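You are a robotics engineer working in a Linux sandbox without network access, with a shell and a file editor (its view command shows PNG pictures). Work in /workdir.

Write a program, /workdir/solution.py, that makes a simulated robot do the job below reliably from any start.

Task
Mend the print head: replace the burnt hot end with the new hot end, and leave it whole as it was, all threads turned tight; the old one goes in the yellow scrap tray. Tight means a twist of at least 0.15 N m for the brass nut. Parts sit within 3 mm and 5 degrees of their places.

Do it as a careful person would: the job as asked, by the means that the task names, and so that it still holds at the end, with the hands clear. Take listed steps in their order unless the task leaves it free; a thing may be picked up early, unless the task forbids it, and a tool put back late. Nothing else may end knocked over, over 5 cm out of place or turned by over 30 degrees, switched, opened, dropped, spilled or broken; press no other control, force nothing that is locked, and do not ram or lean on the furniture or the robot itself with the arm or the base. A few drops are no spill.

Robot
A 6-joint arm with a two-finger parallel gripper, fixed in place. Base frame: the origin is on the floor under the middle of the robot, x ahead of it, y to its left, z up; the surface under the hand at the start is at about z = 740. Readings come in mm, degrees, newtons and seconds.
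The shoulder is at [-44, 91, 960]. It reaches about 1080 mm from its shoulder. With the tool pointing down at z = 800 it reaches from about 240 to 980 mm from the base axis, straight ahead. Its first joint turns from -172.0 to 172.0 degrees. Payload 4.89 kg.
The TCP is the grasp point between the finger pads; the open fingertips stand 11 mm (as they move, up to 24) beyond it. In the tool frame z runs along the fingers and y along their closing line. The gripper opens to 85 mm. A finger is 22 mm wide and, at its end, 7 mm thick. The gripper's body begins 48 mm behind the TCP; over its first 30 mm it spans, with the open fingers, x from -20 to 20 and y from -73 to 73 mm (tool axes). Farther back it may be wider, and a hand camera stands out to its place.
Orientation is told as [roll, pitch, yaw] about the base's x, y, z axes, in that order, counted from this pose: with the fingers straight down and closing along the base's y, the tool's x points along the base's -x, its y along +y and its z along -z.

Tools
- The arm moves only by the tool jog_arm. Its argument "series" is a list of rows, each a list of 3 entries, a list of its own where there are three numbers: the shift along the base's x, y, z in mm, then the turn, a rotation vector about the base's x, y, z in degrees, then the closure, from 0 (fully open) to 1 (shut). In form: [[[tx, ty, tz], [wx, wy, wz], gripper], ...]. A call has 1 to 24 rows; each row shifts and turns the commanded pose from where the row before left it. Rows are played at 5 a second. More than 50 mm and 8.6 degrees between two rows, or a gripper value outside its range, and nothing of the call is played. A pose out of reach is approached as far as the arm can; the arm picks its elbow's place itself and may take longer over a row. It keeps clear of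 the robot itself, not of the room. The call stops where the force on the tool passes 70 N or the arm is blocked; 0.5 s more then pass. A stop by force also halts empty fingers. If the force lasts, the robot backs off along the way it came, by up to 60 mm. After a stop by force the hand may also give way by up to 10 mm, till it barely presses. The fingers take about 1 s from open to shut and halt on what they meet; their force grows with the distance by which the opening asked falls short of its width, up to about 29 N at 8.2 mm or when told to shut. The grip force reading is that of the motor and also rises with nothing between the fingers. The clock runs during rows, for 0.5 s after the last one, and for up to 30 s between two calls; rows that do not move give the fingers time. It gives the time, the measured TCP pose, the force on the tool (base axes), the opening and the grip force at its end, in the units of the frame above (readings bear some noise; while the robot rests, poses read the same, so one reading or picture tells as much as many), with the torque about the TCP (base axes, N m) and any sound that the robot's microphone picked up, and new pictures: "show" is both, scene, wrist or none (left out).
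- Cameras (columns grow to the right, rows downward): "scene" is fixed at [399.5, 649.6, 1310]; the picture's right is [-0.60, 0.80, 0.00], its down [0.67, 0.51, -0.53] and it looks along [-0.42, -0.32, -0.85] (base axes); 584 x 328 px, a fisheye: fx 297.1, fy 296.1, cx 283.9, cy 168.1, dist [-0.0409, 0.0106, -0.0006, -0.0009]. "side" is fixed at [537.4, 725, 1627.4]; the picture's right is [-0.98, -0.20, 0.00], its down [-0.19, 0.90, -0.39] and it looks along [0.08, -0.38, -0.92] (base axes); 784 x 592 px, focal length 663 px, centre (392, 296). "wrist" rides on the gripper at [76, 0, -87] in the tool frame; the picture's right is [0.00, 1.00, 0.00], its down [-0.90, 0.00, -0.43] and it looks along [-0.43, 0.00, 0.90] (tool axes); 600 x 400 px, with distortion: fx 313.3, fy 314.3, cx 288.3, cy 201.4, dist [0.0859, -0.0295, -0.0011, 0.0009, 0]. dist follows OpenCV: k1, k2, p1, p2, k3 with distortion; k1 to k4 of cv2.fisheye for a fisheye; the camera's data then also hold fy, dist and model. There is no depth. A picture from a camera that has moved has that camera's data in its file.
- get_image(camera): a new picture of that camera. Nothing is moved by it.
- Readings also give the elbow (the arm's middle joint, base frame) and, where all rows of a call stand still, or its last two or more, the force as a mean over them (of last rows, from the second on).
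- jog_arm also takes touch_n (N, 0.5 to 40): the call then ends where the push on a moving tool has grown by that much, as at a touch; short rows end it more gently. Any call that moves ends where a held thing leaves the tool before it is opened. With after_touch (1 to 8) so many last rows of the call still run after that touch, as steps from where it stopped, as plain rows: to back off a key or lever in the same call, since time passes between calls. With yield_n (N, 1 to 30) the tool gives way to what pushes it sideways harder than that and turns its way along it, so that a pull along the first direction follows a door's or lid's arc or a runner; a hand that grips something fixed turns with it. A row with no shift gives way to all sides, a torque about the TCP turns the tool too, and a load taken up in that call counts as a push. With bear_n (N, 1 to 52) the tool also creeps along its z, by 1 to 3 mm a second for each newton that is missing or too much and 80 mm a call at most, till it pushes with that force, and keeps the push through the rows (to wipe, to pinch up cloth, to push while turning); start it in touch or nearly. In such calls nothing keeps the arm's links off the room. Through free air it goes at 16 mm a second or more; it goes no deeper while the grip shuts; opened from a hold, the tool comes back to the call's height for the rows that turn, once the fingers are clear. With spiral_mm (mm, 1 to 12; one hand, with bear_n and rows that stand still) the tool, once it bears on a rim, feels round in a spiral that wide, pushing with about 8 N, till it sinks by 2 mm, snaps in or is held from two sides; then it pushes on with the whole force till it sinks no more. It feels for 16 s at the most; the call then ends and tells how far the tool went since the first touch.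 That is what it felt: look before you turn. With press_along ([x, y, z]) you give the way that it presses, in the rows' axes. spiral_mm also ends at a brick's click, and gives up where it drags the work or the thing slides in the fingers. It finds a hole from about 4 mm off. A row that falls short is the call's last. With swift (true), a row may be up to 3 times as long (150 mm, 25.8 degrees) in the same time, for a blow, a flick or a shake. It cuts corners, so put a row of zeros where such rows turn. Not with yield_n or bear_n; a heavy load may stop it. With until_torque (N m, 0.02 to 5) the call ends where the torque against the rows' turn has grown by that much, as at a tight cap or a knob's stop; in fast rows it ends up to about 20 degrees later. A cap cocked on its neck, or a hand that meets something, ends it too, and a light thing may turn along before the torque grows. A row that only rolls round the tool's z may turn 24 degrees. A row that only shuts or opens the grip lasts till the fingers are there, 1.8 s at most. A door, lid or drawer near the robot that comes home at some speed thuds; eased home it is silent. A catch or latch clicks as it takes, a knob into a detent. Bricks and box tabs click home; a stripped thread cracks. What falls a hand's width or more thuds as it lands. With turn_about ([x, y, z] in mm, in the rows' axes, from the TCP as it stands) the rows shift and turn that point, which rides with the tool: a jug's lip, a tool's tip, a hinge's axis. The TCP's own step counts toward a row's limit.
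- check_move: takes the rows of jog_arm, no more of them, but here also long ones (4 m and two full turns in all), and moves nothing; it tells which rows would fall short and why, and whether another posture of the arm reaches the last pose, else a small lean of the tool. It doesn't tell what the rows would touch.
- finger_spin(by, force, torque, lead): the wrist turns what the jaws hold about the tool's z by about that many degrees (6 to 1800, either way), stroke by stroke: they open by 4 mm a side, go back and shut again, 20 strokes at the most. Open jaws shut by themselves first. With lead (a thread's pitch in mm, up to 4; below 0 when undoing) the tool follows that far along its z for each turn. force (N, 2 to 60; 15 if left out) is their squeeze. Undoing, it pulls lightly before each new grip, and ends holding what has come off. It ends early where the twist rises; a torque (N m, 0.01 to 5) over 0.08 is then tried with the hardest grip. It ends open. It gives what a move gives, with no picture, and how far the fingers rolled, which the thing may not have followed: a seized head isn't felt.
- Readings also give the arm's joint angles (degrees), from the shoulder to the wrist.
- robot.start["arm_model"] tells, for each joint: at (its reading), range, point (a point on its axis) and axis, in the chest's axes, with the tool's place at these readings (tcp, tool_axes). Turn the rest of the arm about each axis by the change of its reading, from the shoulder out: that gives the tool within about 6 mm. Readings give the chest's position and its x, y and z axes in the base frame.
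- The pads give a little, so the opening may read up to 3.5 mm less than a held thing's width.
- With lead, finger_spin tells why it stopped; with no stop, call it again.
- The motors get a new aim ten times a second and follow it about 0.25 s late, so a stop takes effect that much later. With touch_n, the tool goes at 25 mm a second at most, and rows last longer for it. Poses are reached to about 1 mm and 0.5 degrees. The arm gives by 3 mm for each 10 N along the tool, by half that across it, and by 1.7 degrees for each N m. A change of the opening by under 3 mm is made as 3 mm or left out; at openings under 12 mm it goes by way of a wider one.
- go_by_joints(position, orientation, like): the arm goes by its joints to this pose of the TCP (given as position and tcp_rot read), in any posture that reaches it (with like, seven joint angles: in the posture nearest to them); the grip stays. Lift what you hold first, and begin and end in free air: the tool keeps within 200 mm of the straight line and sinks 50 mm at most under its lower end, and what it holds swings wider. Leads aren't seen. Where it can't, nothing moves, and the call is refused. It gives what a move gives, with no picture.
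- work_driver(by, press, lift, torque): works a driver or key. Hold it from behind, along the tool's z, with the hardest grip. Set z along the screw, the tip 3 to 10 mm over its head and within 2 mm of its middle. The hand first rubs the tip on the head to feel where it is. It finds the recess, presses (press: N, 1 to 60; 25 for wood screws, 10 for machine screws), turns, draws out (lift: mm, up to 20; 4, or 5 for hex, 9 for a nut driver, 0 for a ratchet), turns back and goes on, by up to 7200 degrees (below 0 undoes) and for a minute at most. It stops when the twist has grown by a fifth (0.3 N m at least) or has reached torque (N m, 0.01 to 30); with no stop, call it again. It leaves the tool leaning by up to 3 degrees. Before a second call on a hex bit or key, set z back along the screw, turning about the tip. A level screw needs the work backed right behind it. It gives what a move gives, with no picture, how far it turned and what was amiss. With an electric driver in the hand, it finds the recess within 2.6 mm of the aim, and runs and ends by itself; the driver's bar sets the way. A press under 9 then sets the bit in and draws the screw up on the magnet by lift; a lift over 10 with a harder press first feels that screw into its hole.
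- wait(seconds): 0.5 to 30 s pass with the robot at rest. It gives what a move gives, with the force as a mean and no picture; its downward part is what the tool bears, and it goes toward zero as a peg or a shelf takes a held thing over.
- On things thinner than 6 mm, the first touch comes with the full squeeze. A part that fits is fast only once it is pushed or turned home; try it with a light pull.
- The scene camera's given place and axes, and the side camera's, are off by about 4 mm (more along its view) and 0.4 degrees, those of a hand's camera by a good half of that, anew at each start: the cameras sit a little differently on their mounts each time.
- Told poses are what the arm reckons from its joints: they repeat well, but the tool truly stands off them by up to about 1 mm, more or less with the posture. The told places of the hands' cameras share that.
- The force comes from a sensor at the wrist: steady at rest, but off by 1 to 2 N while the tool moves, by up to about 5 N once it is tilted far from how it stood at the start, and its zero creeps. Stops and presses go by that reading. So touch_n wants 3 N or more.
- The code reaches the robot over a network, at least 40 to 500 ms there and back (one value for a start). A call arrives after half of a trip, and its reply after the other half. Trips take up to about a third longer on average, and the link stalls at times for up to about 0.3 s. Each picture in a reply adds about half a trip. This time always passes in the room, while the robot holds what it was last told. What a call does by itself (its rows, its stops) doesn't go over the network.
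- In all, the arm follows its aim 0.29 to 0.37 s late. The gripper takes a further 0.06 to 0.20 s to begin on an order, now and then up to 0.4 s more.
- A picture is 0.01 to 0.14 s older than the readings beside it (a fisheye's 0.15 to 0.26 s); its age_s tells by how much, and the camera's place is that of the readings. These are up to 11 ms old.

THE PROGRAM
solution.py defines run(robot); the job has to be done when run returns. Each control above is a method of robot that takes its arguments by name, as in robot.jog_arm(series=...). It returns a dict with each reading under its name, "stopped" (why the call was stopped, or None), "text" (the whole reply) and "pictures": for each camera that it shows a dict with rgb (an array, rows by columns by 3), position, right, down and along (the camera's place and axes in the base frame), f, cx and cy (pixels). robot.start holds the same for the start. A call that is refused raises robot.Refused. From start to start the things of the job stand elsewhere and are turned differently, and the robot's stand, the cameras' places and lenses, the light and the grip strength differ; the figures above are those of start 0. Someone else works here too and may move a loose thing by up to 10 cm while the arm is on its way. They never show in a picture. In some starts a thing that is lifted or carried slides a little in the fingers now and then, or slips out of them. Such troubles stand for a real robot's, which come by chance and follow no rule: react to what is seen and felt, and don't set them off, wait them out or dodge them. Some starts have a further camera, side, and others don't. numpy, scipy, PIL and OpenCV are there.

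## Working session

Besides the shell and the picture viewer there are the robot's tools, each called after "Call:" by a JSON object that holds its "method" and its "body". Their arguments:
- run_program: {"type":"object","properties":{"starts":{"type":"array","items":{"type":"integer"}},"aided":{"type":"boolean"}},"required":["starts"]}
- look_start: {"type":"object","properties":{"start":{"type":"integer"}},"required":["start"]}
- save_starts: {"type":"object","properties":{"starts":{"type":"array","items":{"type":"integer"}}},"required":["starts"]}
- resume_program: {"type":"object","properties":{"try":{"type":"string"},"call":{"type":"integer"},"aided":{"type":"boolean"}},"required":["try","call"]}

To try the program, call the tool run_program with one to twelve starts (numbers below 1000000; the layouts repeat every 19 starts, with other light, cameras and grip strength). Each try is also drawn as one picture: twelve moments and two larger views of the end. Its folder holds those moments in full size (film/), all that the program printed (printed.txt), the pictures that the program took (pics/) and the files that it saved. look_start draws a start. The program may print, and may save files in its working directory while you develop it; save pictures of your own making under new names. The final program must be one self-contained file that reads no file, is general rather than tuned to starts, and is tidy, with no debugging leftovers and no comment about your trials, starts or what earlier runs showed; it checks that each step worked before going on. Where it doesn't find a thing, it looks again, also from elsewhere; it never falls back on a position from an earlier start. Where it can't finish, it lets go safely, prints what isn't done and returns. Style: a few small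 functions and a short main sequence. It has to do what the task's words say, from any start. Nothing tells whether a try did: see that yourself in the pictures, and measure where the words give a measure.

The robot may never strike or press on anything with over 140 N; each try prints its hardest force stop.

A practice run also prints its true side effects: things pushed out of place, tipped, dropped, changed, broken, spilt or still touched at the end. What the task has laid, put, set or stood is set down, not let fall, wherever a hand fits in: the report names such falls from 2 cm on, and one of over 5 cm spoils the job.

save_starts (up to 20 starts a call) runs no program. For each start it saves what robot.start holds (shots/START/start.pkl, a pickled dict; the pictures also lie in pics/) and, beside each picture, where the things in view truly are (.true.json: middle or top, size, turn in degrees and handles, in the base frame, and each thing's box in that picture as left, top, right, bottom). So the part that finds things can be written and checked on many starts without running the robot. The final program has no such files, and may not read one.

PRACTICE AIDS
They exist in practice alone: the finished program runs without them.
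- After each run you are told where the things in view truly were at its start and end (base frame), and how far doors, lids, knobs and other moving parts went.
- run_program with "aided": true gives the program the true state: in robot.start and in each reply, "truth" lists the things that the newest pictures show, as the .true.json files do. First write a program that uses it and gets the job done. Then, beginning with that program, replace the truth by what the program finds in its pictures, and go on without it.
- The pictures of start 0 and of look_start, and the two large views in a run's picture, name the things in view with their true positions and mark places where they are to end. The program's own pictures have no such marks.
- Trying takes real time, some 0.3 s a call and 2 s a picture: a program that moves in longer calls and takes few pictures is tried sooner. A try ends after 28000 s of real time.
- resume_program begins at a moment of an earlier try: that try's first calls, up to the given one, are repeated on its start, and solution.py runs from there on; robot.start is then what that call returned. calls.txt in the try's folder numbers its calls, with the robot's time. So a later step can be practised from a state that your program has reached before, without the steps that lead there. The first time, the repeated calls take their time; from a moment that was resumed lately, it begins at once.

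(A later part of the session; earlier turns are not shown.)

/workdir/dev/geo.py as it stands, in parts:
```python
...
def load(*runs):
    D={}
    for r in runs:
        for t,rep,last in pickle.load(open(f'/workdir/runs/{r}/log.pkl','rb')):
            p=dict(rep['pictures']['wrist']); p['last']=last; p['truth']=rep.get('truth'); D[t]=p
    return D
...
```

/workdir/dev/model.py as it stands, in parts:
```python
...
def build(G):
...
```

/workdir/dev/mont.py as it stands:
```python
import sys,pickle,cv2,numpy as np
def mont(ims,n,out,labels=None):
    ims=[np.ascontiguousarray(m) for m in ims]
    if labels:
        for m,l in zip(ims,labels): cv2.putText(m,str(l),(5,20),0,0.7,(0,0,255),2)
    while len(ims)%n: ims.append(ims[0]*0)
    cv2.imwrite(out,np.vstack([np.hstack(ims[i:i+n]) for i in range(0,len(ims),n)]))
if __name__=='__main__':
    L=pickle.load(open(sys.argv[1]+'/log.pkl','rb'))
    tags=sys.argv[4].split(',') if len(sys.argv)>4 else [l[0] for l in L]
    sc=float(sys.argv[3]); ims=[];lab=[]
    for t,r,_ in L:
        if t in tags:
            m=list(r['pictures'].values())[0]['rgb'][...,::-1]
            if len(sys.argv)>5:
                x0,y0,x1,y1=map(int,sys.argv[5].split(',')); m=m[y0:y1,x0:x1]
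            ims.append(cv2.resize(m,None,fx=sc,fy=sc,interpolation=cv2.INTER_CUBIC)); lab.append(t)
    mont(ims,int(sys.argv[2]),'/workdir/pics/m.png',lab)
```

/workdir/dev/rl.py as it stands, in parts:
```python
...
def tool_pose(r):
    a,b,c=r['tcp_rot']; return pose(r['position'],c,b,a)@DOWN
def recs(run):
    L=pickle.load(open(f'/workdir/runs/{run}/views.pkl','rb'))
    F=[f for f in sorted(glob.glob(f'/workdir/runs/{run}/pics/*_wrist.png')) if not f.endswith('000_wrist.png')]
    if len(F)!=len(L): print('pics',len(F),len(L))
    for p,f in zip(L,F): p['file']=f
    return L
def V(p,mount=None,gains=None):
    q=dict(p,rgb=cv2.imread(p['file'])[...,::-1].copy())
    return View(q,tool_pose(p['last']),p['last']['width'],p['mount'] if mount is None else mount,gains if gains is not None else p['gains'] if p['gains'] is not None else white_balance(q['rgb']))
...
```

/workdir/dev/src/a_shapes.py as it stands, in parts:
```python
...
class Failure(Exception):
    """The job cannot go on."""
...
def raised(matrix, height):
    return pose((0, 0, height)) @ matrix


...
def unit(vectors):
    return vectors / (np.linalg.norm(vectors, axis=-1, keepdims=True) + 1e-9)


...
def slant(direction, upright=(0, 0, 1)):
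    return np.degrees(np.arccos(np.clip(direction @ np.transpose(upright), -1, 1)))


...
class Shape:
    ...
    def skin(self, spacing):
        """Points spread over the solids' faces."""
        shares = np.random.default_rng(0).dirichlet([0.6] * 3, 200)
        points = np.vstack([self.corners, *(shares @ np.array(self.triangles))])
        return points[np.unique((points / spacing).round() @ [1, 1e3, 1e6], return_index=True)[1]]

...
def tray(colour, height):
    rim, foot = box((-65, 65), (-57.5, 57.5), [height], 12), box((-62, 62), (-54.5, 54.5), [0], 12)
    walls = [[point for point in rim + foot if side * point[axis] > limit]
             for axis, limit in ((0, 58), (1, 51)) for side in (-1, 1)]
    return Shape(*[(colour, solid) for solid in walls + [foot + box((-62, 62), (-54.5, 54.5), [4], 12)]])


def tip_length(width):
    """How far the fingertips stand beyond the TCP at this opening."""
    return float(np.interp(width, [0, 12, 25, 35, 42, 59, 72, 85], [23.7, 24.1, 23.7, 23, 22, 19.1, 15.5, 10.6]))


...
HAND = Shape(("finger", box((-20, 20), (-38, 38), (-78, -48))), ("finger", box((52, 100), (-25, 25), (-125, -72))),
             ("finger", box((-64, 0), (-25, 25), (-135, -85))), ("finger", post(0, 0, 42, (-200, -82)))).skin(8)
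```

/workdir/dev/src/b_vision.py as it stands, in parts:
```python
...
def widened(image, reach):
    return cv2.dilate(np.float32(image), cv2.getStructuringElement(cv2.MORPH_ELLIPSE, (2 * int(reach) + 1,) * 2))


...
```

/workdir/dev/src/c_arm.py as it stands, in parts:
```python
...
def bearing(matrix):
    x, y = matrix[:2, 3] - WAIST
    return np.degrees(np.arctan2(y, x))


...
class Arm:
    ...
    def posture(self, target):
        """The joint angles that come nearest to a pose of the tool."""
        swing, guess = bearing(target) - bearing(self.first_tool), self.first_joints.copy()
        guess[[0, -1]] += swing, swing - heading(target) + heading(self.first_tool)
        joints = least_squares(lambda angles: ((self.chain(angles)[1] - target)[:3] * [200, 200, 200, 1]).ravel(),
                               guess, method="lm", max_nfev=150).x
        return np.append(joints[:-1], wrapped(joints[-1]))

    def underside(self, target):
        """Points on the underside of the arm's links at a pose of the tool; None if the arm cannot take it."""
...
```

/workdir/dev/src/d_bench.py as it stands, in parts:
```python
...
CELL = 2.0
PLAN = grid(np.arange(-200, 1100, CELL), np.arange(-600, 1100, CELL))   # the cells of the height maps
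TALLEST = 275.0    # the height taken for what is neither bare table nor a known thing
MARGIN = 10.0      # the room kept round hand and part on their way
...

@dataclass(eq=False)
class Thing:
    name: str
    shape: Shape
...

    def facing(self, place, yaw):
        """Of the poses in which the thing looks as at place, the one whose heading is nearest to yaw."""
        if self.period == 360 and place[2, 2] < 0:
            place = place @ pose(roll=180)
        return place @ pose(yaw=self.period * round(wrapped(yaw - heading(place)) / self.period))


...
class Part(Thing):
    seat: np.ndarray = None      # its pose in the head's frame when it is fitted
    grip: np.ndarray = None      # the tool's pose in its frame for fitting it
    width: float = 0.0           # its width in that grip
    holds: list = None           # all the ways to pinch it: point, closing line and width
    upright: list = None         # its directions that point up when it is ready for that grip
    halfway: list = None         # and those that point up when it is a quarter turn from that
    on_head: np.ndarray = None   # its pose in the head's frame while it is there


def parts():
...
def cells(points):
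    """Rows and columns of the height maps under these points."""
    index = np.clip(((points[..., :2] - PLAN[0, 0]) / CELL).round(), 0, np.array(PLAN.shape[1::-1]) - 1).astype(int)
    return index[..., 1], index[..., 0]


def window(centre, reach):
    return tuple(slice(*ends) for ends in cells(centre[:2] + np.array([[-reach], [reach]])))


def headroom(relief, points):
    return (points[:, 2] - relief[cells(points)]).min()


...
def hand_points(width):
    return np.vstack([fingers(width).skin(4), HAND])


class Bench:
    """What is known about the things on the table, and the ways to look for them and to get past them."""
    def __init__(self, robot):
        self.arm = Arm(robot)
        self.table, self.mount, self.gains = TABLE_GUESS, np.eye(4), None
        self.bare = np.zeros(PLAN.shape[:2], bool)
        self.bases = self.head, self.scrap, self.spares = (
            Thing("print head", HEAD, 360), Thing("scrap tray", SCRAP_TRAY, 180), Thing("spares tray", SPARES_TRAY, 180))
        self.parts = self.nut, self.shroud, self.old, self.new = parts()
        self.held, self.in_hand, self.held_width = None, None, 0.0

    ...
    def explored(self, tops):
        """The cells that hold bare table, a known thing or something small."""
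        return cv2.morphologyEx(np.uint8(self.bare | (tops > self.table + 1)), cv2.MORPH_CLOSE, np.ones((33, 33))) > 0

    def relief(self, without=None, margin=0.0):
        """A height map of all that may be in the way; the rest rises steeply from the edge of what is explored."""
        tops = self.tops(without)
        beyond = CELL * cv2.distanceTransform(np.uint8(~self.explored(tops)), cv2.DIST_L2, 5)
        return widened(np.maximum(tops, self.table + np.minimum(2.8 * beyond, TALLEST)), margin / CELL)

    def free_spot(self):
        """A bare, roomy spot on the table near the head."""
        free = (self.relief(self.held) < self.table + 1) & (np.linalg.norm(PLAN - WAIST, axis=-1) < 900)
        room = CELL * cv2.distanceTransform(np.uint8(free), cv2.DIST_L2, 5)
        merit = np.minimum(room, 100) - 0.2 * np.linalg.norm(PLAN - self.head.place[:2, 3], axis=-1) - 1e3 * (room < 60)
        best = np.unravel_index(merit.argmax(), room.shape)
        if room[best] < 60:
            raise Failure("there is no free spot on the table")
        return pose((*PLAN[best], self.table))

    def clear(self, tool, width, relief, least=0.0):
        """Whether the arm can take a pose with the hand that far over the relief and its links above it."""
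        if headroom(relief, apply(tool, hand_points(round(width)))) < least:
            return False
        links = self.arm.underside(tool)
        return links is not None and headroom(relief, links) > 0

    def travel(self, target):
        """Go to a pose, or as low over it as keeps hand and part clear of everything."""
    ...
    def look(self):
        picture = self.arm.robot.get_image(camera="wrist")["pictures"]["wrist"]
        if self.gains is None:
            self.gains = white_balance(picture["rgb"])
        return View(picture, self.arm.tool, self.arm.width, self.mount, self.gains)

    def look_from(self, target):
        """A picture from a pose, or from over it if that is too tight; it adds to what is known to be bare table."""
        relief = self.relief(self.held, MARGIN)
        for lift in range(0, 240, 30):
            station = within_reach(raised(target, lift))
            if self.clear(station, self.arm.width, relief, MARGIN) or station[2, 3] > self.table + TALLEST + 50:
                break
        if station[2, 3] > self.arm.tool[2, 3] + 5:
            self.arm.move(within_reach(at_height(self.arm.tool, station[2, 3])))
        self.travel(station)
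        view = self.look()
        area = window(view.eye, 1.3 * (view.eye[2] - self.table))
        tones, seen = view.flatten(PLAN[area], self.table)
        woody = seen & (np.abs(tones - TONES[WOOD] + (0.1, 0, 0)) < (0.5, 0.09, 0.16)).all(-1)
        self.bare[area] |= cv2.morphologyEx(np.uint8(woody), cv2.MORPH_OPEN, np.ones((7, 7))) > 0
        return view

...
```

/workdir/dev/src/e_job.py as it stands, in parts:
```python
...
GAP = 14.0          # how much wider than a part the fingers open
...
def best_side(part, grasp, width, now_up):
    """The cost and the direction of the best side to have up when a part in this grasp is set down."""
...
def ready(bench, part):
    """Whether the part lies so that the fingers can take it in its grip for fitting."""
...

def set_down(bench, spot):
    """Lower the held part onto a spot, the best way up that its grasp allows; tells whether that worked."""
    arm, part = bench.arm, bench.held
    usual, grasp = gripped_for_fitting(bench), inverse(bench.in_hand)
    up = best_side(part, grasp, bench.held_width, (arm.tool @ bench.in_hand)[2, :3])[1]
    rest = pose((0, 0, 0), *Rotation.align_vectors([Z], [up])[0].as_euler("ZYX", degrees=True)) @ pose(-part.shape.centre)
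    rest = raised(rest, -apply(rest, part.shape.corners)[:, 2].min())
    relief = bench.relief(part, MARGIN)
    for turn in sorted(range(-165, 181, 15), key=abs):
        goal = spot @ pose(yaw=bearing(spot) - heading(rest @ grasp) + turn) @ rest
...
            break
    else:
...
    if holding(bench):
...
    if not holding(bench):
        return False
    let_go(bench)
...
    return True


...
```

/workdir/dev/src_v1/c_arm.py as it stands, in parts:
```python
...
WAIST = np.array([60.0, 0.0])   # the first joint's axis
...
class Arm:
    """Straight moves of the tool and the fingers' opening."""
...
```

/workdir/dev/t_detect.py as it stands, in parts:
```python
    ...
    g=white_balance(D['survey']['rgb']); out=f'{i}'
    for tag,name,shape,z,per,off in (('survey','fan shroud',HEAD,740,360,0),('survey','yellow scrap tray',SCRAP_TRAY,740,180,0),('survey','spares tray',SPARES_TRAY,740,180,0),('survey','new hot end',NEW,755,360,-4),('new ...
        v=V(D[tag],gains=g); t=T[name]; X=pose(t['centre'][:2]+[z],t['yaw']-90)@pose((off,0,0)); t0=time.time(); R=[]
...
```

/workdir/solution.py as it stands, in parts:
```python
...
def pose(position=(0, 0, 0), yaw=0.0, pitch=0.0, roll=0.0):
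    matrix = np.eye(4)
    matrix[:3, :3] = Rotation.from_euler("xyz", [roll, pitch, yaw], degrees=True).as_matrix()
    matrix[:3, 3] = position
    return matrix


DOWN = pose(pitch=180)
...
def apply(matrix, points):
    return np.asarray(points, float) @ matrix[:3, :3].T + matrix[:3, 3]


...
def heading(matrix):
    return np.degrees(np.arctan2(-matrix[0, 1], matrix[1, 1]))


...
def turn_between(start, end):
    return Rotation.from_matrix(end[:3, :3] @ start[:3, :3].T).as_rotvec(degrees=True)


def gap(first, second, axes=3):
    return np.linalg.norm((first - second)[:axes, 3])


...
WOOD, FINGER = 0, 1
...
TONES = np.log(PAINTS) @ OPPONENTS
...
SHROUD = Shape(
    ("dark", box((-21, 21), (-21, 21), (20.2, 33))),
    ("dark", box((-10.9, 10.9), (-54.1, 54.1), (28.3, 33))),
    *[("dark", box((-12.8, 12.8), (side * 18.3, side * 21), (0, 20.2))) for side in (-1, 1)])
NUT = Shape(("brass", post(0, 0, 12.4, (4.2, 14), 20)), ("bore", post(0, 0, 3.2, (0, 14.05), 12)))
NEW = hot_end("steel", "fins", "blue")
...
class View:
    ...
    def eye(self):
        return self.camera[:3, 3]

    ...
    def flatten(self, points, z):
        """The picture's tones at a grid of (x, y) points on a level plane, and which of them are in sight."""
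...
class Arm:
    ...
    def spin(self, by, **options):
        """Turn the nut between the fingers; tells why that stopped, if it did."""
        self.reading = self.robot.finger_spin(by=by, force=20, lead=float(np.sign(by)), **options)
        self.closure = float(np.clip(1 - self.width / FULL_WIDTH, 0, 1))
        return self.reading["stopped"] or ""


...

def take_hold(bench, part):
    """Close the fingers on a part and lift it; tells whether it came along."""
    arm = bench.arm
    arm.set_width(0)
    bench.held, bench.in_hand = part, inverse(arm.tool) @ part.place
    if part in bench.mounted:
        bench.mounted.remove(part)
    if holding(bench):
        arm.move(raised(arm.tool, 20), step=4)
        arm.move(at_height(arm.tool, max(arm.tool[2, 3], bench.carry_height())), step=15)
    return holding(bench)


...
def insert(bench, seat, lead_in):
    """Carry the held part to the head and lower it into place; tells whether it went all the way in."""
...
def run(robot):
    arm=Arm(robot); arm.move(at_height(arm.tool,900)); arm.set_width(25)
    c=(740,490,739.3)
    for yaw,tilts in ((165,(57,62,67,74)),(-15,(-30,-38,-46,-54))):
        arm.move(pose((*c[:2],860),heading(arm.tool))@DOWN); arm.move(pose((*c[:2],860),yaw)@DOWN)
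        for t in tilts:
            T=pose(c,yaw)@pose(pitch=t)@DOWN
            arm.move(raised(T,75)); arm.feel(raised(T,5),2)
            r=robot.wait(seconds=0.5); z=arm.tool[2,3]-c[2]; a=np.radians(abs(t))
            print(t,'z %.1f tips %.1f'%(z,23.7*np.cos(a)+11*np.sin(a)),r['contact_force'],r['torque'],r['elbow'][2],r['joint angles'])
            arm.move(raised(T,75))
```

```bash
        if bench.clear(goal @ grasp, bench.held_width + GAP, relief, -8):
            break
    else:
        raise Failure(f"there is no room to set the {part.name} down")
    bench.travel(goal @ grasp)
    if holding(bench):
        arm.feel(raised(goal @ grasp, -4), step=2)
    if not holding(bench):
        return False
    let_go(bench)
    part.place, part.lost = goal, not usual
    return True


# ---------------------------------------------------------------- the job

TIGHT_TORQUE, PROOF_TORQUE = 0.25, 0.18
THREAD_START = 6.0   # how far over its seat the nut meets the thread


def feel_table(bench):
    """Measure the table's height with the fingertips."""
    arm, spot = bench.arm, bench.free_spot()
    tips_down = spot @ pose((0, 0, tip_length(25)), bearing(spot)) @ DOWN
    bench.travel(raised(tips_down, 30))
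    arm.set_width(25)
    if arm.feel(raised(tips_down, -20), step=1.5) < 2:
        raise Failure("the table was not felt")
    bench.table = arm.tool[2, 3] - tip_length(25)
    for base in bench.bases:
        base.place = at_height(base.place, bench.table)
    arm.move(raised(tips_down, 30))
    arm.set_width(FULL_WIDTH)


def calibrate(bench):
    """Find the camera's true place on the hand from three views of the head."""
    head = bench.head
    for _ in range(3):
        views = [bench.look_at(head.place, 125, heading(head.place) + turn) for turn in (-90, 0, 90)]
        place, support, mount = fit(views, HEAD, head.place, bench.scene(head),
                                    [*LEVEL[:2], 0, *LEVEL[3:], 3, 3, 5, 0.3, 0.3, 0.3], (24, 12, 6, 3, 3))
        if support > 0.55:
            head.place, bench.mount = place, bench.mount @ mount
            return
        bench.find(head)
    raise Failure("the print head could not be measured")


def get_ready(bench):
    bench.find(*bench.bases)
    bench.look_at(bench.head.place, 300, bearing(bench.head.place), 50)
    feel_table(bench)
    calibrate(bench)
    bench.new.place, bench.new.lost = bench.spares.place, True


def unscrew(bench):
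    """Turn the nut, which lies between the fingers, off its stud."""
    arm, nut = bench.arm, bench.nut
    for _ in range(TRIES):
        if "come off" in arm.spin(-720):
            nut.place = arm.tool @ inverse(nut.grip)
            return
        arm.settle(at_height(nut.place @ nut.grip, arm.tool[2, 3]))
    raise Failure("the nut did not come off")


def tighten(bench):
    """Turn the nut, which is held on its stud, down; tells whether it withstands the proof twist."""
    arm, nut, tight = bench.arm, bench.nut, False
    for _ in range(6):
        stop = arm.spin(720, torque=TIGHT_TORQUE)
        if stop:
            break
        arm.settle(at_height(bench.head.place @ nut.seat @ nut.grip, arm.tool[2, 3]))
    if "twist" in stop:
        arm.set_width(0)
        arm.jog([(np.zeros(3), -Z)] * 6, until_torque=PROOF_TORQUE)
        tight = "torque" in (arm.reading["stopped"] or "")
    return tight


def check_hold(bench, view):
    """Measure how the held part sits in the fingers."""
    part, turn = bench.held, np.abs(bench.in_hand[:3, :3].T)
    spread = np.append(turn @ IN_HAND[:3], turn @ IN_HAND[3:] * (part is not bench.nut))
    place, support, _ = fit([view], part.shape, view.tool @ bench.in_hand, bench.scene(part), spread)
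    if support > 0.35:
        bench.in_hand = inverse(view.tool) @ place


def insert(bench, seat, lead_in):
    """Carry the held part to the head and lower it into place; tells whether it went in."""
    arm, head = bench.arm, bench.head
    bench.travel(head.place @ seat @ inverse(bench.in_hand))
    for _ in range(TRIES):
        if not holding(bench):
            return False
        view = bench.look()
        check_hold(bench, view)
        if not bench.track(head, view):
            bench.find(head)
            bench.travel(head.place @ seat @ inverse(bench.in_hand))
            continue
        if not gripped_for_fitting(bench):
            return False
        target = head.place @ seat @ inverse(bench.in_hand)
        if gap(arm.tool, raised(target, lead_in)) < 1.0:
            if arm.feel(raised(target, -1.5), step=1.2) > 6 and holding(bench):
                arm.jog(STILL, bear_n=5, spiral_mm=4)
            if arm.tool[2, 3] - target[2, 3] < 4.5:
                return holding(bench)
            arm.move(raised(arm.tool, 3))
        arm.settle(raised(target, lead_in))
    return False


def seated(bench, part):
    """Whether the part that was just let go is seen to sit in its place on the head."""
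    view = bench.look()
    part.place = bench.head.place @ part.seat
    if bench.track(bench.head, view) and bench.track(part, view, np.array([3, 3, 3, 4, 4, 4])):
        bench.note_if_fitted(part)
    if part.on_head is None:
        bench.locate(part)
    return part.on_head is not None and gap(part.on_head, part.seat) < 2.5


def put_aside(bench, part):
    for _ in range(TRIES):
        if grab(bench, part) and set_down(bench, bench.free_spot()):
            return
    raise Failure(f"the {part.name} could not be put aside")


def scrap(bench, part):
    tray = bench.scrap
    for _ in range(TRIES):
        if not grab(bench, part):
            continue
        if not bench.track(tray, bench.look_at(tray.place, 90, bearing(tray.place), 25)):
            bench.find(tray)
        if holding(bench) and set_down(bench, pose(apply(tray.place, (0, 0, 4)))):
            if part.lost or not bench.track(part, bench.look()):
                bench.locate(part)
            if (np.abs(apply(inverse(tray.place) @ part.place, part.shape.corners)) < (62, 55, 35)).all():
                return
    raise Failure(f"the {part.name} is not in the scrap tray")


def refit(bench, part, lead_in):
    screwed = part is bench.nut
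    for _ in range(TRIES):
        if not grab(bench, part):
            continue
        if gripped_for_fitting(bench) and insert(bench, raised(part.seat, THREAD_START * screwed), lead_in):
            fast = tighten(bench) if screwed else True
            let_go(bench)
            if seated(bench, part) and fast:
                return
        elif holding(bench):
            set_down(bench, bench.free_spot())
    raise Failure(f"the {part.name} is not fitted")


def withdraw(bench):
    """Put down what is still in the hand and take the hand away."""
    arm = bench.arm
    if bench.held:
        arm.feel(at_height(arm.tool, bench.table))
        let_go(bench)
    arm.move(within_reach(at_height(arm.tool, max(arm.tool[2, 3], bench.table + 220))))


def run(robot):
    bench = Bench(robot)
    try:
        get_ready(bench)
        put_aside(bench, bench.nut)
        put_aside(bench, bench.shroud)
        scrap(bench, bench.old)
        refit(bench, bench.new, lead_in=16)
        refit(bench, bench.shroud, lead_in=18)
        refit(bench, bench.nut, lead_in=7)
    except (Failure, robot.Refused) as trouble:
        print("The print head is not mended:", trouble)
    withdraw(bench)
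E
rm src/d_job.py; python3 -c "import scipy;print(scipy.__version__)"
```

```text
1.16.1
```

```bash
cd /workdir/dev; python3 - <<'E'
s=open('src/d_bench.py').read()
a=s.index("    def facing(self"); b=s.index("\n@dataclass(eq=False)\nclass Part")
facing=s[a:b]; s=s[:a].rstrip()+"\n\n"+s[b:]
s=s.replace("""while it is there

""","""while it is there

"""+facing.replace("the thing looks","the part looks"))
open('src/d_bench.py','w').write(s)
E
cat > src/z_dev.py <<'E'


# ================= development logging
import pickle as _pk, time as _tm, sys as _sys, zlib as _zl
_L = {'views': [], 'txt': [], 'truth': {}, 'n': 0, 'ev': [], 'search': [], 'drops': {}}
def _say(*a):
    _L['txt'].append(' '.join(str(x) for x in a))
def _f(m): return f"({m[0,3]:.1f},{m[1,3]:.1f},{m[2,3]:.1f}|{heading(m):.0f} t{slant(m[:3,2]):.0f})"
def _tag(depth=2):
    st = []; f = _sys._getframe(depth)
    while f and f.f_code.co_name != 'run':
        if not f.f_code.co_name.startswith(('_', '<')) and f.f_code.co_name not in ('jog', 'follow', 'move', 'look_from', 'call'): st.append(f.f_code.co_name)
        f = f.f_back
    return '.'.join(st[::-1])
class _Spy:
    def __init__(s, r):
        s.r = r; s.start = r.start; s.Refused = r.Refused; s.last = r.start
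        s.rng = np.random.default_rng(_zl.crc32(str(r.start['position']).encode() + r.start['pictures']['wrist']['rgb'].tobytes()[:999]) + DEV.get('seed', 0)) if 'pictures' in r.start and r.start['pictures'] else np.random.default_rng(0)
    def __getattr__(s, name):
        def call(**kw):
            tag = _tag(1); B = _B[0] if _B else None
            if name == 'jog_arm' and B and B.held and DEV.get('drop') and tag.endswith(('travel', 'take_hold')) and len(kw['series']) > 3 and B.arm.width > 5:
                key = (B.held.name, tag.split('.')[0])
                if _L['drops'].get(key, 0) < DEV.get('most', 1) and s.rng.random() < DEV['drop'] * (0.2 if tag.endswith('take_hold') else 1) and B.held.name.split()[0] in DEV.get('parts', 'brass fan burnt new'):
                    _L['drops'][key] = _L['drops'].get(key, 0) + 1
                    rows = kw['series']; k = int(s.rng.integers(1, len(rows))); c = 1 - (B.arm.width + 8) / 85
                    s.r.jog_arm(series=rows[:max(k - 1, 0)] + [[a, b, c] for a, b, _ in rows[max(k - 1, 0):k + 2]]); _L['n'] += 1
                    kw = dict(series=[[[0, 0, 0], [0, 0, 0], 1.0]] * 2)
                    r = s.r.jog_arm(**kw); _L['n'] += 1; s.last = r
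                    _say(_L['n'], '## DROP', key, r['position'], r['width']); _L['ev'].append(f"drop@{_L['n']}")
                    return dict(r, stopped='dev drop')
            r = getattr(s.r, name)(**kw); _L['n'] += 1
            for t in r.get('truth') or []:
                if 'centre' in t and name == 'get_image':
                    o = _L['truth'].get(t['name'])
                    if o and t['name'] in ('spare print head', 'yellow scrap tray', 'spares tray', 'leaflet') and np.linalg.norm(np.subtract(o['centre'], t['centre'])) > 2.5:
                        _say('   ## MOVED', t['name'], o['centre'], o['yaw'], '->', t['centre'], t['yaw']); _L['ev'].append(f"moved {t['name']}@{_L['n']}")
                    _L['truth'][t['name']] = t
            if name == 'get_image':
                p = {k: v for k, v in r['pictures']['wrist'].items() if k != 'rgb'}
                _L['views'].append(dict(p, n=_L['n'], tag=tag, last={k: v for k, v in s.last.items() if k not in ('pictures', 'truth')}, truth=r.get('truth'), est={t.name: None if t.place is None else t.place.copy() for t in B.bases + B.parts}, known=[t.name for t in B.bases + B.parts if t.place is not None and not t.lost], mount=B.mount.copy(), gains=B.gains, held=B.held and B.held.name, table=B.table))
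                _say(_L['n'], tag, 'PIC')
            elif 'position' in r:
                s.last = r
                _say(_L['n'], tag, f"t{r['time']:.0f}", r['position'], r['tcp_rot'], 'F', r['contact_force'], 'w', r['width'], ('STOP ' + r['stopped'][:70]) if r['stopped'] else '', ('rolled %s' % r.get('fingers rolled')) if name == 'finger_spin' else '')
                if r['stopped'] and 'left the tool' in r['stopped']: _L['ev'].append(f"slip@{_L['n']}"); _say('   ## SLIP', B.held and B.held.name)
                if 'spiral_mm' in kw: _L['ev'].append(f"spiral {B.held.name.split()[0]}")
            return r
        return call
_B = []
_init, _judge, _run, _search, _hints, _choose, _hold, _look = Bench.__init__, Bench.judge, run, search, Bench.hints, choose_grasp, check_hold, Bench.look
def _i(self, robot): _init(self, robot); _B.append(self)
Bench.__init__ = _i
def _lk(self):
    v = _look(self); v.index = len(_L['views']) - 1; return v
Bench.look = _lk
def _true(thing, place):
    t = _L['truth'].get({'print head': 'spare print head', 'scrap tray': 'yellow scrap tray'}.get(thing.name, thing.name))
    if not t: return ''
    d = apply(place, thing.shape.centre) - t['centre']
    return f"true yaw {t['yaw']-90:.0f} t{t['tilt']} err {np.round(d, 1).tolist()}"
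def _j(self, thing, view, guess, *a, **k):
    out = place, q = _judge(self, thing, view, guess, *a, **k)
    _say('      judge', thing.name, _f(place), f"q {q:.2f} moved {gap(place, guess):.1f}", _true(thing, place))
    return out
Bench.judge = _j
def search(views, shape, spot, scene, table):
    B = _B[0]; part = [p for p in B.parts if p.shape is shape][0]; t0 = _tm.process_time()
    out = sorted(_search(views, shape, spot, scene, table), key=lambda o: -o[1])
    _L['search'].append(dict(views=[v.index for v in views], part=part.name, spot=spot, table=table, found=out, truth=_L['truth'].get(part.name), scene={t.name: t.place.copy() for t in B.bases + B.parts if t.place is not None and not t.lost}))
    _say('   ## search', len(_L['search']) - 1, part.name, _f(out[0][0]), 'q', [round(float(o[1]), 2) for o in out[:3]], _true(part, out[0][0]), f"{_tm.process_time()-t0:.0f}s")
    return out
def _h(self, part, view):
    for spot in _hints(self, part, view):
        t = _L['truth'].get(part.name); _say('      hint', _f(spot), t and t['centre']); yield spot
Bench.hints = _h
def choose_grasp(bench, part):
    t0 = _tm.process_time(); g, w = _choose(bench, part); c, up = best_side(part, g, w, part.place[2, :3])
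    _say('   ## grasp', part.name, 'w', w, f"tilt {slant(-(part.place @ g)[:3, 2]):.0f} cost {c:.0f} up {np.round(up, 1).tolist()} laytilt {slant(-g[:3, 2], up):.0f} {_tm.process_time()-t0:.0f}s"); return g, w
def check_hold(bench, view):
    _hold(bench, view); off = bench.in_hand @ bench.held.grip
    _say('      hold', bench.held.name, np.round(off[:3, 3], 1).tolist(), np.round(turn_between(np.eye(4), off), 1).tolist(), _true(bench.held, view.tool @ bench.in_hand))
def run(robot):
    t0 = _tm.process_time(); spy = _Spy(robot)
    try: (DEV.get('run') or _run)(spy)
    finally:
        open('dev.txt', 'w').write('\n'.join(_L['txt']) + '\n'); _pk.dump(_L['views'], open('views.pkl', 'wb')); _pk.dump(_L['search'], open('search.pkl', 'wb'))
        print(f"t {spy.last['time']:.0f} cpu {_tm.process_time()-t0:.0f} pics {len(_L['views'])}", ' '.join(_L['ev']))
E
cat > build.sh <<'E'
#!/bin/bash
# build.sh final | build.sh "dict(...)" [extra file]
cd /workdir/dev/src; cat a_*.py b_*.py c_*.py d_*.py e_*.py > /workdir/solution.py
if [ "$1" != final ]; then cat z_dev.py >> /workdir/solution.py; echo "DEV = ${1:-{\}}" >> /workdir/solution.py; [ -n "$2" ] && cat $2 >> /workdir/solution.py; fi
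python3 -c "import ast;ast.parse(open('/workdir/solution.py').read())" && wc -l /workdir/solution.py
E
./build.sh; tail -1 ../solution.py; cat > /tmp/h.py <<'E'
import sys; sys.path.insert(0,'/workdir/dev')
from rl import *
class R: start=pickle.load(open('shots/8/start.pkl','rb'))
B=Bench(R); a=B.arm; L=recs('009_start8'); P=L[8]
B.table=739.3; B.gains=P['gains']; B.mount=P['mount']
for t in B.bases+B.parts: t.place=P['est'][t.name]
for p in L[:5]:
    view=V(p,gains=B.gains); area = window(view.eye, 1.3 * (view.eye[2] - B.table)); tones, seen = view.flatten(PLAN[area], B.table)
    woody = seen & (np.abs(tones - TONES[WOOD] + (0.1, 0, 0)) < (0.5, 0.09, 0.16)).all(-1); B.bare[area] |= cv2.morphologyEx(np.uint8(woody), cv2.MORPH_OPEN, np.ones((7, 7))) > 0
t0=time.time(); rel=B.relief(None,10); print('relief',time.time()-t0, _ if 0 else '', B.free_spot()[:2,3])
cv2.imwrite('pics/m.png',np.uint8(np.clip((rel-739)*0.9,0,255))[200:750,150:])
rel=B.relief(None,2)
for c,yaw,t,z,j in (((730,480),-54,0,23.4,[26.3, 58.6, 58.2, 117.0, 90.1, 79.9]),((730,480),-54,50,23.6,0),((730,480),-54,57,22.1,[12.7, 69.4, 45.5, 83.7, 39.6, 52.0]),((730,480),-54,64,37.4,0),((740,490),165,57,91.4,[37.7, 59.7, 76.2, 179.2, 132.1, -144.1]),((740,490),165,74,127.7,0),((740,490),-15,-38,25,0),((740,490),-15,-46,41.2,0),((740,490),-15,-54,73.8,0)):
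    T=pose((*c,739.3+z),yaw)@pose(pitch=t)@DOWN; t0=time.time(); u=a.underside(T); dt=time.time()-t0
    print(yaw,t,a.posture(T),j,'links %.0f hand %.0f'%(headroom(rel,u),headroom(rel,apply(T,HAND))),'%.3f'%dt)
for p in B.parts[::3]: print(p.name,ready(B,p))
print(len(hand_points(40)),[len(s.skin(s.radius/9)) for s in (NUT,SHROUD,NEW)])
E
cd ..; python3 /tmp/h.py
```

```text
1287 /workdir/solution.py
DEV = {}
relief 0.046174049377441406  [692. 528.]
-54 0 [ 26.19  58.68  58.07 116.79  90.01  80.29] [26.3, 58.6, 58.2, 117.0, 90.1, 79.9] links 48 hand 59 0.010
-54 50 [13.78 66.71 48.83 91.37 44.82 57.69] 0 links -5 hand 20 0.009
-54 57 [12.67 69.5  45.27 83.49 39.61 51.75] [12.7, 69.4, 45.5, 83.7, 39.6, 52.0] links -20 hand 5 0.009
-54 64 [11.76 71.64 40.45 72.1  34.92 44.37] 0 links -29 hand 10 0.009
165 57 [  37.62   59.75   75.9   178.71  131.86 -144.4 ] [37.7, 59.7, 76.2, 179.2, 132.1, -144.1] links -6 hand 77 0.008
165 74 [  39.55   66.39   70.6   200.68  141.62 -158.74] 0 links -27 hand 75 0.009
-15 -38 [ 34.29  59.25  73.81 160.08 117.84  42.58] 0 links 3 hand 7 0.008
-15 -46 [ 35.79  60.06  75.14 168.42 123.9   40.51] 0 links -7 hand 5 0.008
-15 -54 [ 37.14  60.05  75.78 176.03 129.72  37.19] 0 links -9 hand 22 0.008
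brass nut True
new hot end True
3913 [1012, 275, 469]
```

View /workdir/pics/m.png

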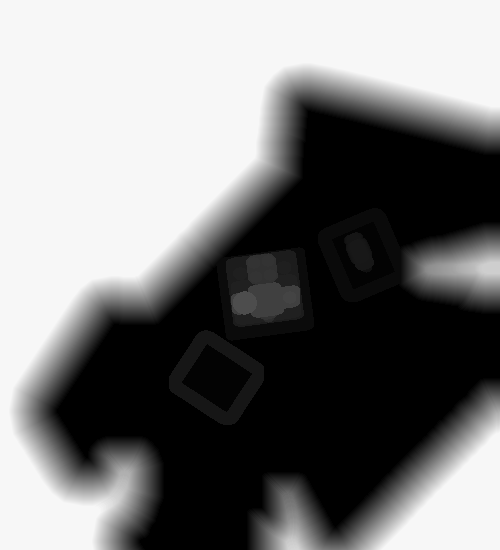

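Call:
{"method": "run_program", "body": {"starts": [6], "aided": true}}

```text
start 6: the program ran to its end; ended at 271 s after 34 calls; force stops 0; side effects: none; picture: runs/016_start6/film.png
truly, at the start (base frame, mm): spare print head middle [636.0, 499.0, 780.0], turned 134.0 degrees; new hot end middle [747.0, 307.0, 755.0], turned 137.0 degrees; fan shroud middle [644.0, 508.0, 795.0], turned 134.0 degrees; brass nut middle [615.0, 539.0, 819.0], turned 134.0 degrees; burnt hot end middle [647.0, 510.0, 787.0], turned 134.0 degrees; yellow scrap tray top [473.0, 588.0, 744.0], turned 154.0 degrees; leaflet middle [407.0, 210.0, 873.0], turned 135.0 degrees
truly, at the end (base frame, mm): spare print head middle [636.0, 499.0, 780.0], turned 134.0 degrees; new hot end middle [747.0, 307.0, 755.0], turned 137.0 degrees; fan shroud middle [644.0, 508.0, 795.0], turned 134.0 degrees; brass nut middle [615.0, 539.0, 825.0], turned 4.0 degrees; burnt hot end middle [647.0, 510.0, 787.0], turned 134.0 degrees; yellow scrap tray top [473.0, 588.0, 744.0], turned 154.0 degrees; yellow scrap tray middle [473.0, 588.0, 752.0], turned 154.0 degrees; spares tray middle [752.0, 313.0, 746.0], turned 137.0 degrees; leaflet middle [407.0, 210.0, 873.0], turned 135.0 degrees
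solution.py:738: RuntimeWarning: overflow encountered in multiply
  beyond = CELL * cv2.distanceTransform(np.uint8(~self.explored(tops)), cv2.DIST_L2, 5)
The print head is not mended: there is no room to set the brass nut down
t 271 cpu 5 pics 7
```

```bash
cd /workdir/dev; python3 - <<'E'
s=open('src/d_bench.py').read()
s=s.replace('''        beyond = CELL * cv2.distanceTransform(np.uint8(~self.explored(tops)), cv2.DIST_L2, 5)
        return widened(np.maximum(tops, self.table + np.minimum(2.8 * beyond, TALLEST)), margin / CELL)''','''        beyond = cv2.distanceTransform(np.uint8(~self.explored(tops)), cv2.DIST_L2, 5)
        return widened(np.maximum(tops, self.table + TALLEST * np.minimum(beyond / (100 / CELL), 1)), margin / CELL)''')
open('src/d_bench.py','w').write(s)
s=open('src/z_dev.py').read()
s=s.replace('''def run(robot):
    t0''','''def _state(B):
    keep = ('place', 'lost', 'on_head')
    return dict(n=_L['n'], things={t.name: {k: getattr(t, k) for k in keep if hasattr(t, k)} for t in B.bases + B.parts}, table=B.table, mount=B.mount, gains=B.gains, bare=np.packbits(B.bare),
                held=B.held and B.held.name, in_hand=B.in_hand, held_width=B.held_width, arm={k: v for k, v in vars(B.arm).items() if k not in ('robot', 'reading')}, reading={k: v for k, v in B.arm.reading.items() if k not in ('pictures', 'truth')}, truth=dict(_L['truth']))
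def restore(S, robot=None):
    real = Arm.__init__; Arm.__init__ = lambda s, r: None; B = Bench(robot); Arm.__init__ = real
    vars(B.arm).update(S['arm'], robot=robot, reading=robot.start if robot else S['reading'])
    for t in B.bases + B.parts:
        vars(t).update(S['things'][t.name])
        if t.name == S['held']: B.held = t
    for k in ('table', 'mount', 'gains', 'in_hand', 'held_width'): setattr(B, k, S[k])
    B.bare = np.unpackbits(S['bare'])[:B.bare.size].reshape(B.bare.shape) > 0; _L['truth'] = dict(S['truth'])
    return B
def _keep(f):
    def _w(bench, *a, **k):
        _L.setdefault('states', []).append(dict(_state(bench), at=f.__name__, part=a[0].name if a and isinstance(a[0], Thing) else bench.held and bench.held.name)); return f(bench, *a, **k)
    return _w
grab, set_down, insert, withdraw, choose_grasp = map(_keep, (grab, set_down, insert, withdraw, choose_grasp))
def run(robot):
    t0''').replace("_pk.dump(_L['search'], open('search.pkl', 'wb'))","_pk.dump(_L['search'], open('search.pkl', 'wb')); _pk.dump(_L.get('states'), open('states.pkl', 'wb'))")
open('src/z_dev.py','w').write(s)
s=open('rl.py').read()
s+='''
def load_state(run,at=None,k=-1):
    src=open('/workdir/dev/src/z_dev.py').read(); g=globals(); g.setdefault('_L',{})
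    exec(src[src.index('def restore'):src.index('def _keep')],g)
    S=[s for s in pickle.load(open(f'/workdir/runs/{run}/states.pkl','rb')) if at in (None,s['at'])][k]
    return restore(S),S
'''
open('rl.py','w').write(s)
E
./build.sh; cat > /tmp/h.py <<'E'
import sys; sys.path.insert(0,'/workdir/dev')
from rl import *
class R: start=pickle.load(open('shots/6/start.pkl','rb'))
B=Bench(R); a=B.arm; L=recs('016_start6'); P=L[-1]
B.table=P['table']; B.gains=P['gains']; B.mount=P['mount']
for t in B.bases+B.parts: t.place=P['est'][t.name]
B.new.lost=True
for p in L[:5]:
    view=V(p,gains=B.gains); area = window(view.eye, 1.3 * (view.eye[2] - B.table)); tones, seen = view.flatten(PLAN[area], B.table)
    woody = seen & (np.abs(tones - TONES[WOOD] + (0.1, 0, 0)) < (0.5, 0.09, 0.16)).all(-1); B.bare[area] |= cv2.morphologyEx(np.uint8(woody), cv2.MORPH_OPEN, np.ones((7, 7))) > 0
sp=B.free_spot(); print(sp[:2,3]); rel=B.relief(None,10)
T=sp@pose((0,0,27),bearing(sp))@DOWN; u=a.underside(T); print(a.posture(T)); print((u[:,2]-rel[cells(u)]).reshape(-1,17).min(1).round(), headroom(rel,apply(T,hand_points(39))))
cv2.imwrite('pics/m.png',np.uint8(np.clip((rel-739)*0.9,0,255))[200:750,150:])
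E
cd ..; python3 /tmp/h.py
```

```text
1305 /workdir/solution.py
[508. 382.]
[ 27.35  32.9  108.84 141.74  90.   -13.11]
[150. 182. 214. 247. 247. 219. 191. 163. 135. 107.  79.  51.  23.  11. -17.  -5.  -5.   7.  18.  26.  38.  46.  53.  64.  72.  85.  94. 103. 103. 117. 130. 144. 158. 168. 159. 150.] 4.57144077845976
```

```bash
cd /workdir/dev; python3 - <<'E'
s=open('src/d_bench.py').read()
a=s.index("    def free_spot(self)"); b=s.index("    def clear(self")
s=s[:a]+'''    def free_spots(self):
        """Bare, roomy spots on the table near the head, the best first."""
        relief, out = self.relief(self.held) - self.table, PLAN - WAIST
        room = CELL * cv2.distanceTransform(np.uint8((relief < 1) & (np.linalg.norm(out, axis=-1) < 900)), cv2.DIST_L2, 5)
        under_the_arm = np.maximum(relief[cells(PLAN - 200 * unit(out))] - 100, 0)
        merit = np.minimum(room, 100) - 0.2 * np.linalg.norm(PLAN - self.head.place[:2, 3], axis=-1) - 0.2 * under_the_arm
        for _ in range(15):
            best = np.unravel_index(np.where(room > 60, merit, -np.inf).argmax(), room.shape)
            if room[best] > 60:
                yield pose((*PLAN[best], self.table))
                room[window(PLAN[best], 50)] = 0

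'''+s[b:]
open('src/d_bench.py','w').write(s)
s=open('src/e_job.py').read()
s=s.replace("def set_down(bench, spot):","def set_down(bench, spots):").replace("onto a spot, the best","onto one of the spots, the best")
a=s.index("    relief = bench.relief(part, MARGIN)\n    for turn in sorted"); b=s.index("    bench.travel(goal @ grasp)")
s=s[:a]+'''    goal = first_clear(bench, spots, rest @ grasp, bench.held_width + GAP) @ bench.in_hand
'''+s[b:]
s=s.replace('''def set_down(bench, spots):''','''def first_clear(bench, spots, tool, width):
    """The tool's pose over the first of the spots where, turned some way, it has room."""
    relief = bench.relief(bench.held, 2 * CELL)
    for spot in spots:
        for turn in sorted(range(-165, 181, 15), key=abs):
            target = spot @ pose(yaw=bearing(spot) - heading(tool) + turn) @ tool
            if bench.clear(target, width, relief, -8):
                return target
    raise Failure("there is no room for the hand on the table")


def set_down(bench, spots):''')
s=s.replace("bench.free_spot())","bench.free_spots())").replace("set_down(bench, pose(apply(tray.place, (0, 0, 4))))","set_down(bench, [pose(apply(tray.place, (0, 0, 4)))])")
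s=s.replace('''    arm, spot = bench.arm, bench.free_spot()
    tips_down = spot @ pose((0, 0, tip_length(25)), bearing(spot)) @ DOWN
''','''    arm, tips_down = bench.arm, first_clear(bench, bench.free_spots(), raised(DOWN, tip_length(25)), 25)
''')
open('src/e_job.py','w').write(s)
E
./build.sh
```

```text
1311 /workdir/solution.py
```

Call:
{"method": "run_program", "body": {"starts": [6], "aided": true}}

```text
start 6: the program ran to its end; ended at 741 s after 197 calls; force stops 0; side effects: none; picture: runs/017_start6/film.png
truly, at the start (base frame, mm): spare print head middle [636.0, 499.0, 780.0], turned 134.0 degrees; new hot end middle [747.0, 307.0, 755.0], turned 137.0 degrees; fan shroud middle [644.0, 508.0, 795.0], turned 134.0 degrees; brass nut middle [615.0, 539.0, 819.0], turned 134.0 degrees; burnt hot end middle [647.0, 510.0, 787.0], turned 134.0 degrees; yellow scrap tray top [473.0, 588.0, 744.0], turned 154.0 degrees; leaflet middle [407.0, 210.0, 873.0], turned 135.0 degrees
truly, at the end (base frame, mm): spare print head middle [636.0, 499.0, 780.0], turned 134.0 degrees; new hot end middle [647.0, 510.0, 787.0], turned 135.0 degrees; fan shroud middle [644.0, 508.0, 795.0], turned 134.0 degrees; brass nut middle [614.0, 539.0, 819.0], turned -31.0 degrees; burnt hot end middle [474.0, 587.0, 755.0], turned 145.0 degrees; yellow scrap tray top [473.0, 588.0, 744.0], turned 154.0 degrees; yellow scrap tray middle [473.0, 588.0, 752.0], turned 154.0 degrees; spares tray middle [752.0, 313.0, 746.0], turned 137.0 degrees; leaflet middle [407.0, 210.0, 873.0], turned 135.0 degrees
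t 741 cpu 27 pics 42
```

```bash
cd /workdir; cat > dev/lg <<'E'
#!/bin/bash
# lg run from to [exclude]
awk -v a=$2 -v b=$3 '/^[0-9]/{n=$1} n>=a&&n<=b' /workdir/runs/$1/dev.txt | sed 's/reach_around/ra/; s/stopped in row [0-9]*: the force on the tool changed.*/TOUCH/; s/^\([0-9]*\) [a-z_.]*\.\([a-z_]*\.[a-z_]*\) /\1 \2 /; s/      judge/  J/; s/, /,/g; s/\.0\([],]\)/\1/g; s/-0\([],]\)/0\1/g' | grep -v "${4:-XXXX}" | cut -c1-150
E
dev/lg 017_start6 60 200 "PIC\|J print\|J s[cp]\|look_at\|settle\|set_width"
```

```text
63 ra.feel t336 [663.2,525.6,802.9] [0.3,0,43.7] F [0.2,-1,0.1] w 29.6  
66 grab.take_hold t339 [663.2,525.5,818.4] [0.3,0,43.7] F [-0.2,-0.5,-1.1] w 16.0  
70 set_down.travel t348 [485.7,604.7,802.7] [0.2,-0.1,54.8] F [-0.1,-1,-0.4] w 16.0  
71 set_down.feel t352 [486.1,604.9,771.3] [0.2,-0.1,55.3] F [-0.3,-0.4,1] w 16.0 STOP TOUCH
73 set_down.let_go t355 [486.1,604.9,801.2] [0.5,0.3,55.3] F [-0.4,-0.6,-0.8] w 29.6  
  J burnt hot end (470.8,583.4,755.0|54 t0) q 0.22 moved 0.7 true yaw 55 t0 err [-1.1,-0.7,0]
75 grab.locate t357 [485.9,604.7,841.4] [0.5,0.3,55.3] F [-0.3,-0.7,-0.4] w 29.6  
      hint (726,340,751.8|-0 t0) [726,329,755]
   ## search 0 new hot end (721.4,327.2,754.0|56 t3) q [0.27,0.08,0] true yaw 62 t0 err [-2.5,1.2,-0.9] 4s
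   ## grasp new hot end w 60 tilt 3 cost 0 up [0,0,1] laytilt 0 0s
90 grab.travel t396 [723.4,329.9,790.7] [2.6,1.3,-34.3] F [-0.2,-1,0.3] w 73.9  
94 grab.feel t402 [723.4,329,767.4] [2.5,1.4,-33.8] F [0.1,-1.2,0.5] w 73.9  
96 grab.take_hold t405 [724.1,329.3,782.6] [2.6,1.3,-34.2] F [-0.3,-1,0.2] w 60.8  
97 set_down.travel t408 [592.2,327.8,799.5] [0.2,-0.1,31.6] F [0.4,-1.2,0.3] w 60.8  
98 set_down.feel t413 [592.3,328.1,764.8] [0.3,-0.1,31.5] F [-0.4,-1.3,0.5] w 60.8 STOP TOUCH
100 set_down.let_go t416 [592.2,328,794.8] [0.3,-0.1,31.5] F [0.1,-0.5,0.3] w 74.5  
101 grab.locate t418 [592.3,328,834.9] [0.3,-0.1,31.5] F [-0.7,-1.2,-0.3] w 74.5  
      hint (492,626,766.2|-0 t0) [594,330,751]
   ## search 1 new hot end (494.1,633.4,755.7|157 t174) q [0,0,0] true yaw -232 t0 err [-96.6,302,5] 4s
      hint (590,338,739.8|-0 t0) [594,330,751]
   ## search 2 new hot end (595.8,326.4,750.7|-52 t179) q [0.27,0.27,0.27] true yaw -232 t0 err [-0.4,-0.8,-0.3] 4s
124 ra.travel t479 [594.5,334.6,811.4] [-0.1,-0.1,80.3] F [-0.1,-1,0] w 85.1  
125 ra.travel t482 [594.7,327.9,810.4] [0,-0.2,127.9] F [-0.4,-0.8,0.4] w 85.1  
  J new hot end (595.8,326.3,750.7|127 t0) q 0.23 moved 0.1 true yaw -232 t0 err [-0.4,-0.9,-0.3]
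131 ra.feel t491 [595.9,325.5,771.6] [-0.4,0,127.4] F [0.1,-0.2,0] w 35.9  
  J new hot end (595.3,327,750.7|127 t0) q 0.15 moved 0.9 true yaw -232 t0 err [-0.9,-0.1,-0.3]
137 grab.take_hold t498 [595.6,326.7,785.1] [-0.4,0,127.4] F [0.3,-1.2,-0.1] w 22.0  
138 insert.travel t502 [642.1,508.9,831.8] [-0.2,0.3,44.7] F [0.2,-0.5,-0.2] w 22.0  
      hold new hot end [1.1,-0.4,-0.2] [-0.4,-0.3,0.2] true yaw 44 t0 err [-0.9,-0.5,0.3]
      hold new hot end [1,0.2,-0.1] [-0.3,-0.1,0.1] true yaw 44 t0 err [-1.4,-0.1,0.6]
142 insert.feel t507 [644.3,508,808.7] [-0.2,0.3,44.2] F [-0.2,-0.5,0.3] w 22.0 STOP TOUCH
144 refit.let_go t510 [644.2,508.2,838.5] [-0.2,0.3,44.2] F [-0.1,-0.7,0] w 36.5  
  J new hot end (643.7,507.2,787.7|44 t0) q 0.24 moved 1.0 true yaw 44 t0 err [-0.7,-1.3,0.8]
146 ra.travel t515 [503.7,387.6,824.4] [0,-0.3,41.1] F [-0.3,-0.4,0] w 36.5  
  J fan shroud (504.6,387.4,739.8|-49 t0) q 0.48 moved 0.8 true yaw -49 t0 err [-0.4,-0.6,0.3]
150 ra.feel t522 [504.8,388,785.3] [0,-0.3,41] F [0.7,-0.9,-0.1] w 56.4  
  J fan shroud (504.8,387.4,739.8|-49 t0) q 0.46 moved 0.2 true yaw -49 t0 err [-0.2,-0.6,0.3]
156 grab.take_hold t529 [504.3,387,800] [0.3,0.1,41] F [-0.2,-0.5,-0.8] w 42.0  
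157 insert.travel t532 [644.5,506.8,850.2] [0,0,133.8] F [0.1,-1.1,-0.5] w 42.0  
      hold fan shroud [-1.1,1,-0.8] [0.8,0.8,-0.2] true yaw 44 t0 err [-0.4,-1.2,0.5]
      hold fan shroud [-1.5,0.9,-1] [0.4,0.4,-0.2] true yaw 44 t2 err [-0.7,-1.1,0.2]
163 insert.feel t541 [644.9,507.6,823.8] [0.1,-0.3,134.1] F [0.6,-0.9,3.7] w 42.0  
165 refit.let_go t544 [644.7,507.7,852.7] [0.1,-0.2,134.1] F [1.1,-0.3,-0.3] w 55.7  
  J fan shroud (643.7,507.3,779.5|44 t1) q 0.53 moved 0.7 true yaw 44 t0 err [-0.3,-0.5,1]
167 ra.travel t550 [813.4,217.7,813.9] [0.3,0.1,30.4] F [1,-0.3,-0.4] w 55.7  
168 ra.travel t552 [842.1,167.5,806.3] [0.2,-0.1,12] F [0.4,0.4,-0.1] w 55.7  
  J brass nut (841.7,167.7,739.9|-83 t0) q 0.62 moved 0.4 true yaw -258 t0 err [-0.3,-0.3,-0.1]
174 ra.feel t561 [842.7,168.2,767.2] [0,0.4,6.9] F [1,-0.9,0] w 38.8  
  J brass nut (841.9,167.6,739.9|-89 t0) q 0.52 moved 0.2 true yaw -258 t0 err [-0.1,-0.4,-0.1]
178 grab.take_hold t566 [842,167.3,782.3] [0.1,-0.3,0.9] F [-0.1,-0.3,-0.4] w 24.3  
179 insert.travel t571 [667.1,453,849.6] [0.2,-0.2,102.8] F [0.2,-1,0.2] w 24.3  
180 insert.travel t574 [613.7,539.3,856.5] [-0.1,-0.5,134] F [0.7,-0.7,-0.5] w 24.3  
      hold brass nut [-0.3,0.6,-0.2] [0.1,0.3,0.1] true yaw -122 t1 err [-1,0.2,-0.3]
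      hold brass nut [0.1,0.8,-0.5] [0.1,0.3,0.1] true yaw -122 t1 err [-0.4,-0.2,0.1]
184 insert.feel t578 [614.4,538.3,844.4] [0.2,0,134.4] F [-0.8,-1.6,0.4] w 23.2 STOP TOUCH
185 tighten.spin t620 [613.9,538.3,842.3] [0.4,0.6,-45.8] F [0.5,-1.5,-0.7] w 35.1  rolled 720.0
187 tighten.spin t667 [613.9,538.3,841] [0.3,-0.5,-45.9] F [0.1,-0.9,-0.8] w 35.1  rolled 720.0
189 tighten.spin t715 [614,538.5,838.5] [-0.4,-0.7,-46.1] F [-0.2,-0.8,-0.1] w 35.1  rolled 720.0
191 tighten.spin t732 [614.1,538.2,838.1] [0,0.4,126.6] F [-0.1,-0.9,0.6] w 35.1 STOP the twist at the wrist rose to the torque asked for rolled 1.0
193 refit.tighten t736 [614,538.3,838.2] [0,0.4,125.8] F [0.6,-0.8,-0.5] w 23.2 STOP stopped in row 3: the torque grew by the amount asked; the comman
195 refit.let_go t739 [614,538.4,868.7] [0,0.4,126.1] F [0.2,-1.5,-0.5] w 39.1  
  J brass nut (613.7,538,811.9|44 t2) q 0.64 moved 0.2 true yaw -121 t0 err [-0.4,-0.9,-0.1]
197 withdraw t741 [613.7,538.5,960.1] [-0.1,0.4,126.1] F [0,-1,-0.4] w 39.1  
```

```bash
cd /workdir; cat > /tmp/h.py <<'E'
import sys; sys.path.insert(0,'/workdir/dev')
from rl import *
ims=[]
for k in (0,1,2):
    B,S=load_state('017_start6','set_down',k); rel=B.relief(B.held); m=cv2.cvtColor(np.uint8(np.clip((rel-739)*0.9+40*(rel>741),0,255)),cv2.COLOR_GRAY2BGR)
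    for i,s in enumerate(B.free_spots()): r,c=cells(s[:3,3]); cv2.putText(m,str(i),(int(c)-5,int(r)+5),0,0.5,(0,255,0))
    ims.append(m[250:750,200:])
mont(ims,3,'pics/m.png')
E
python3 /tmp/h.py
```

```text
(no output)
```

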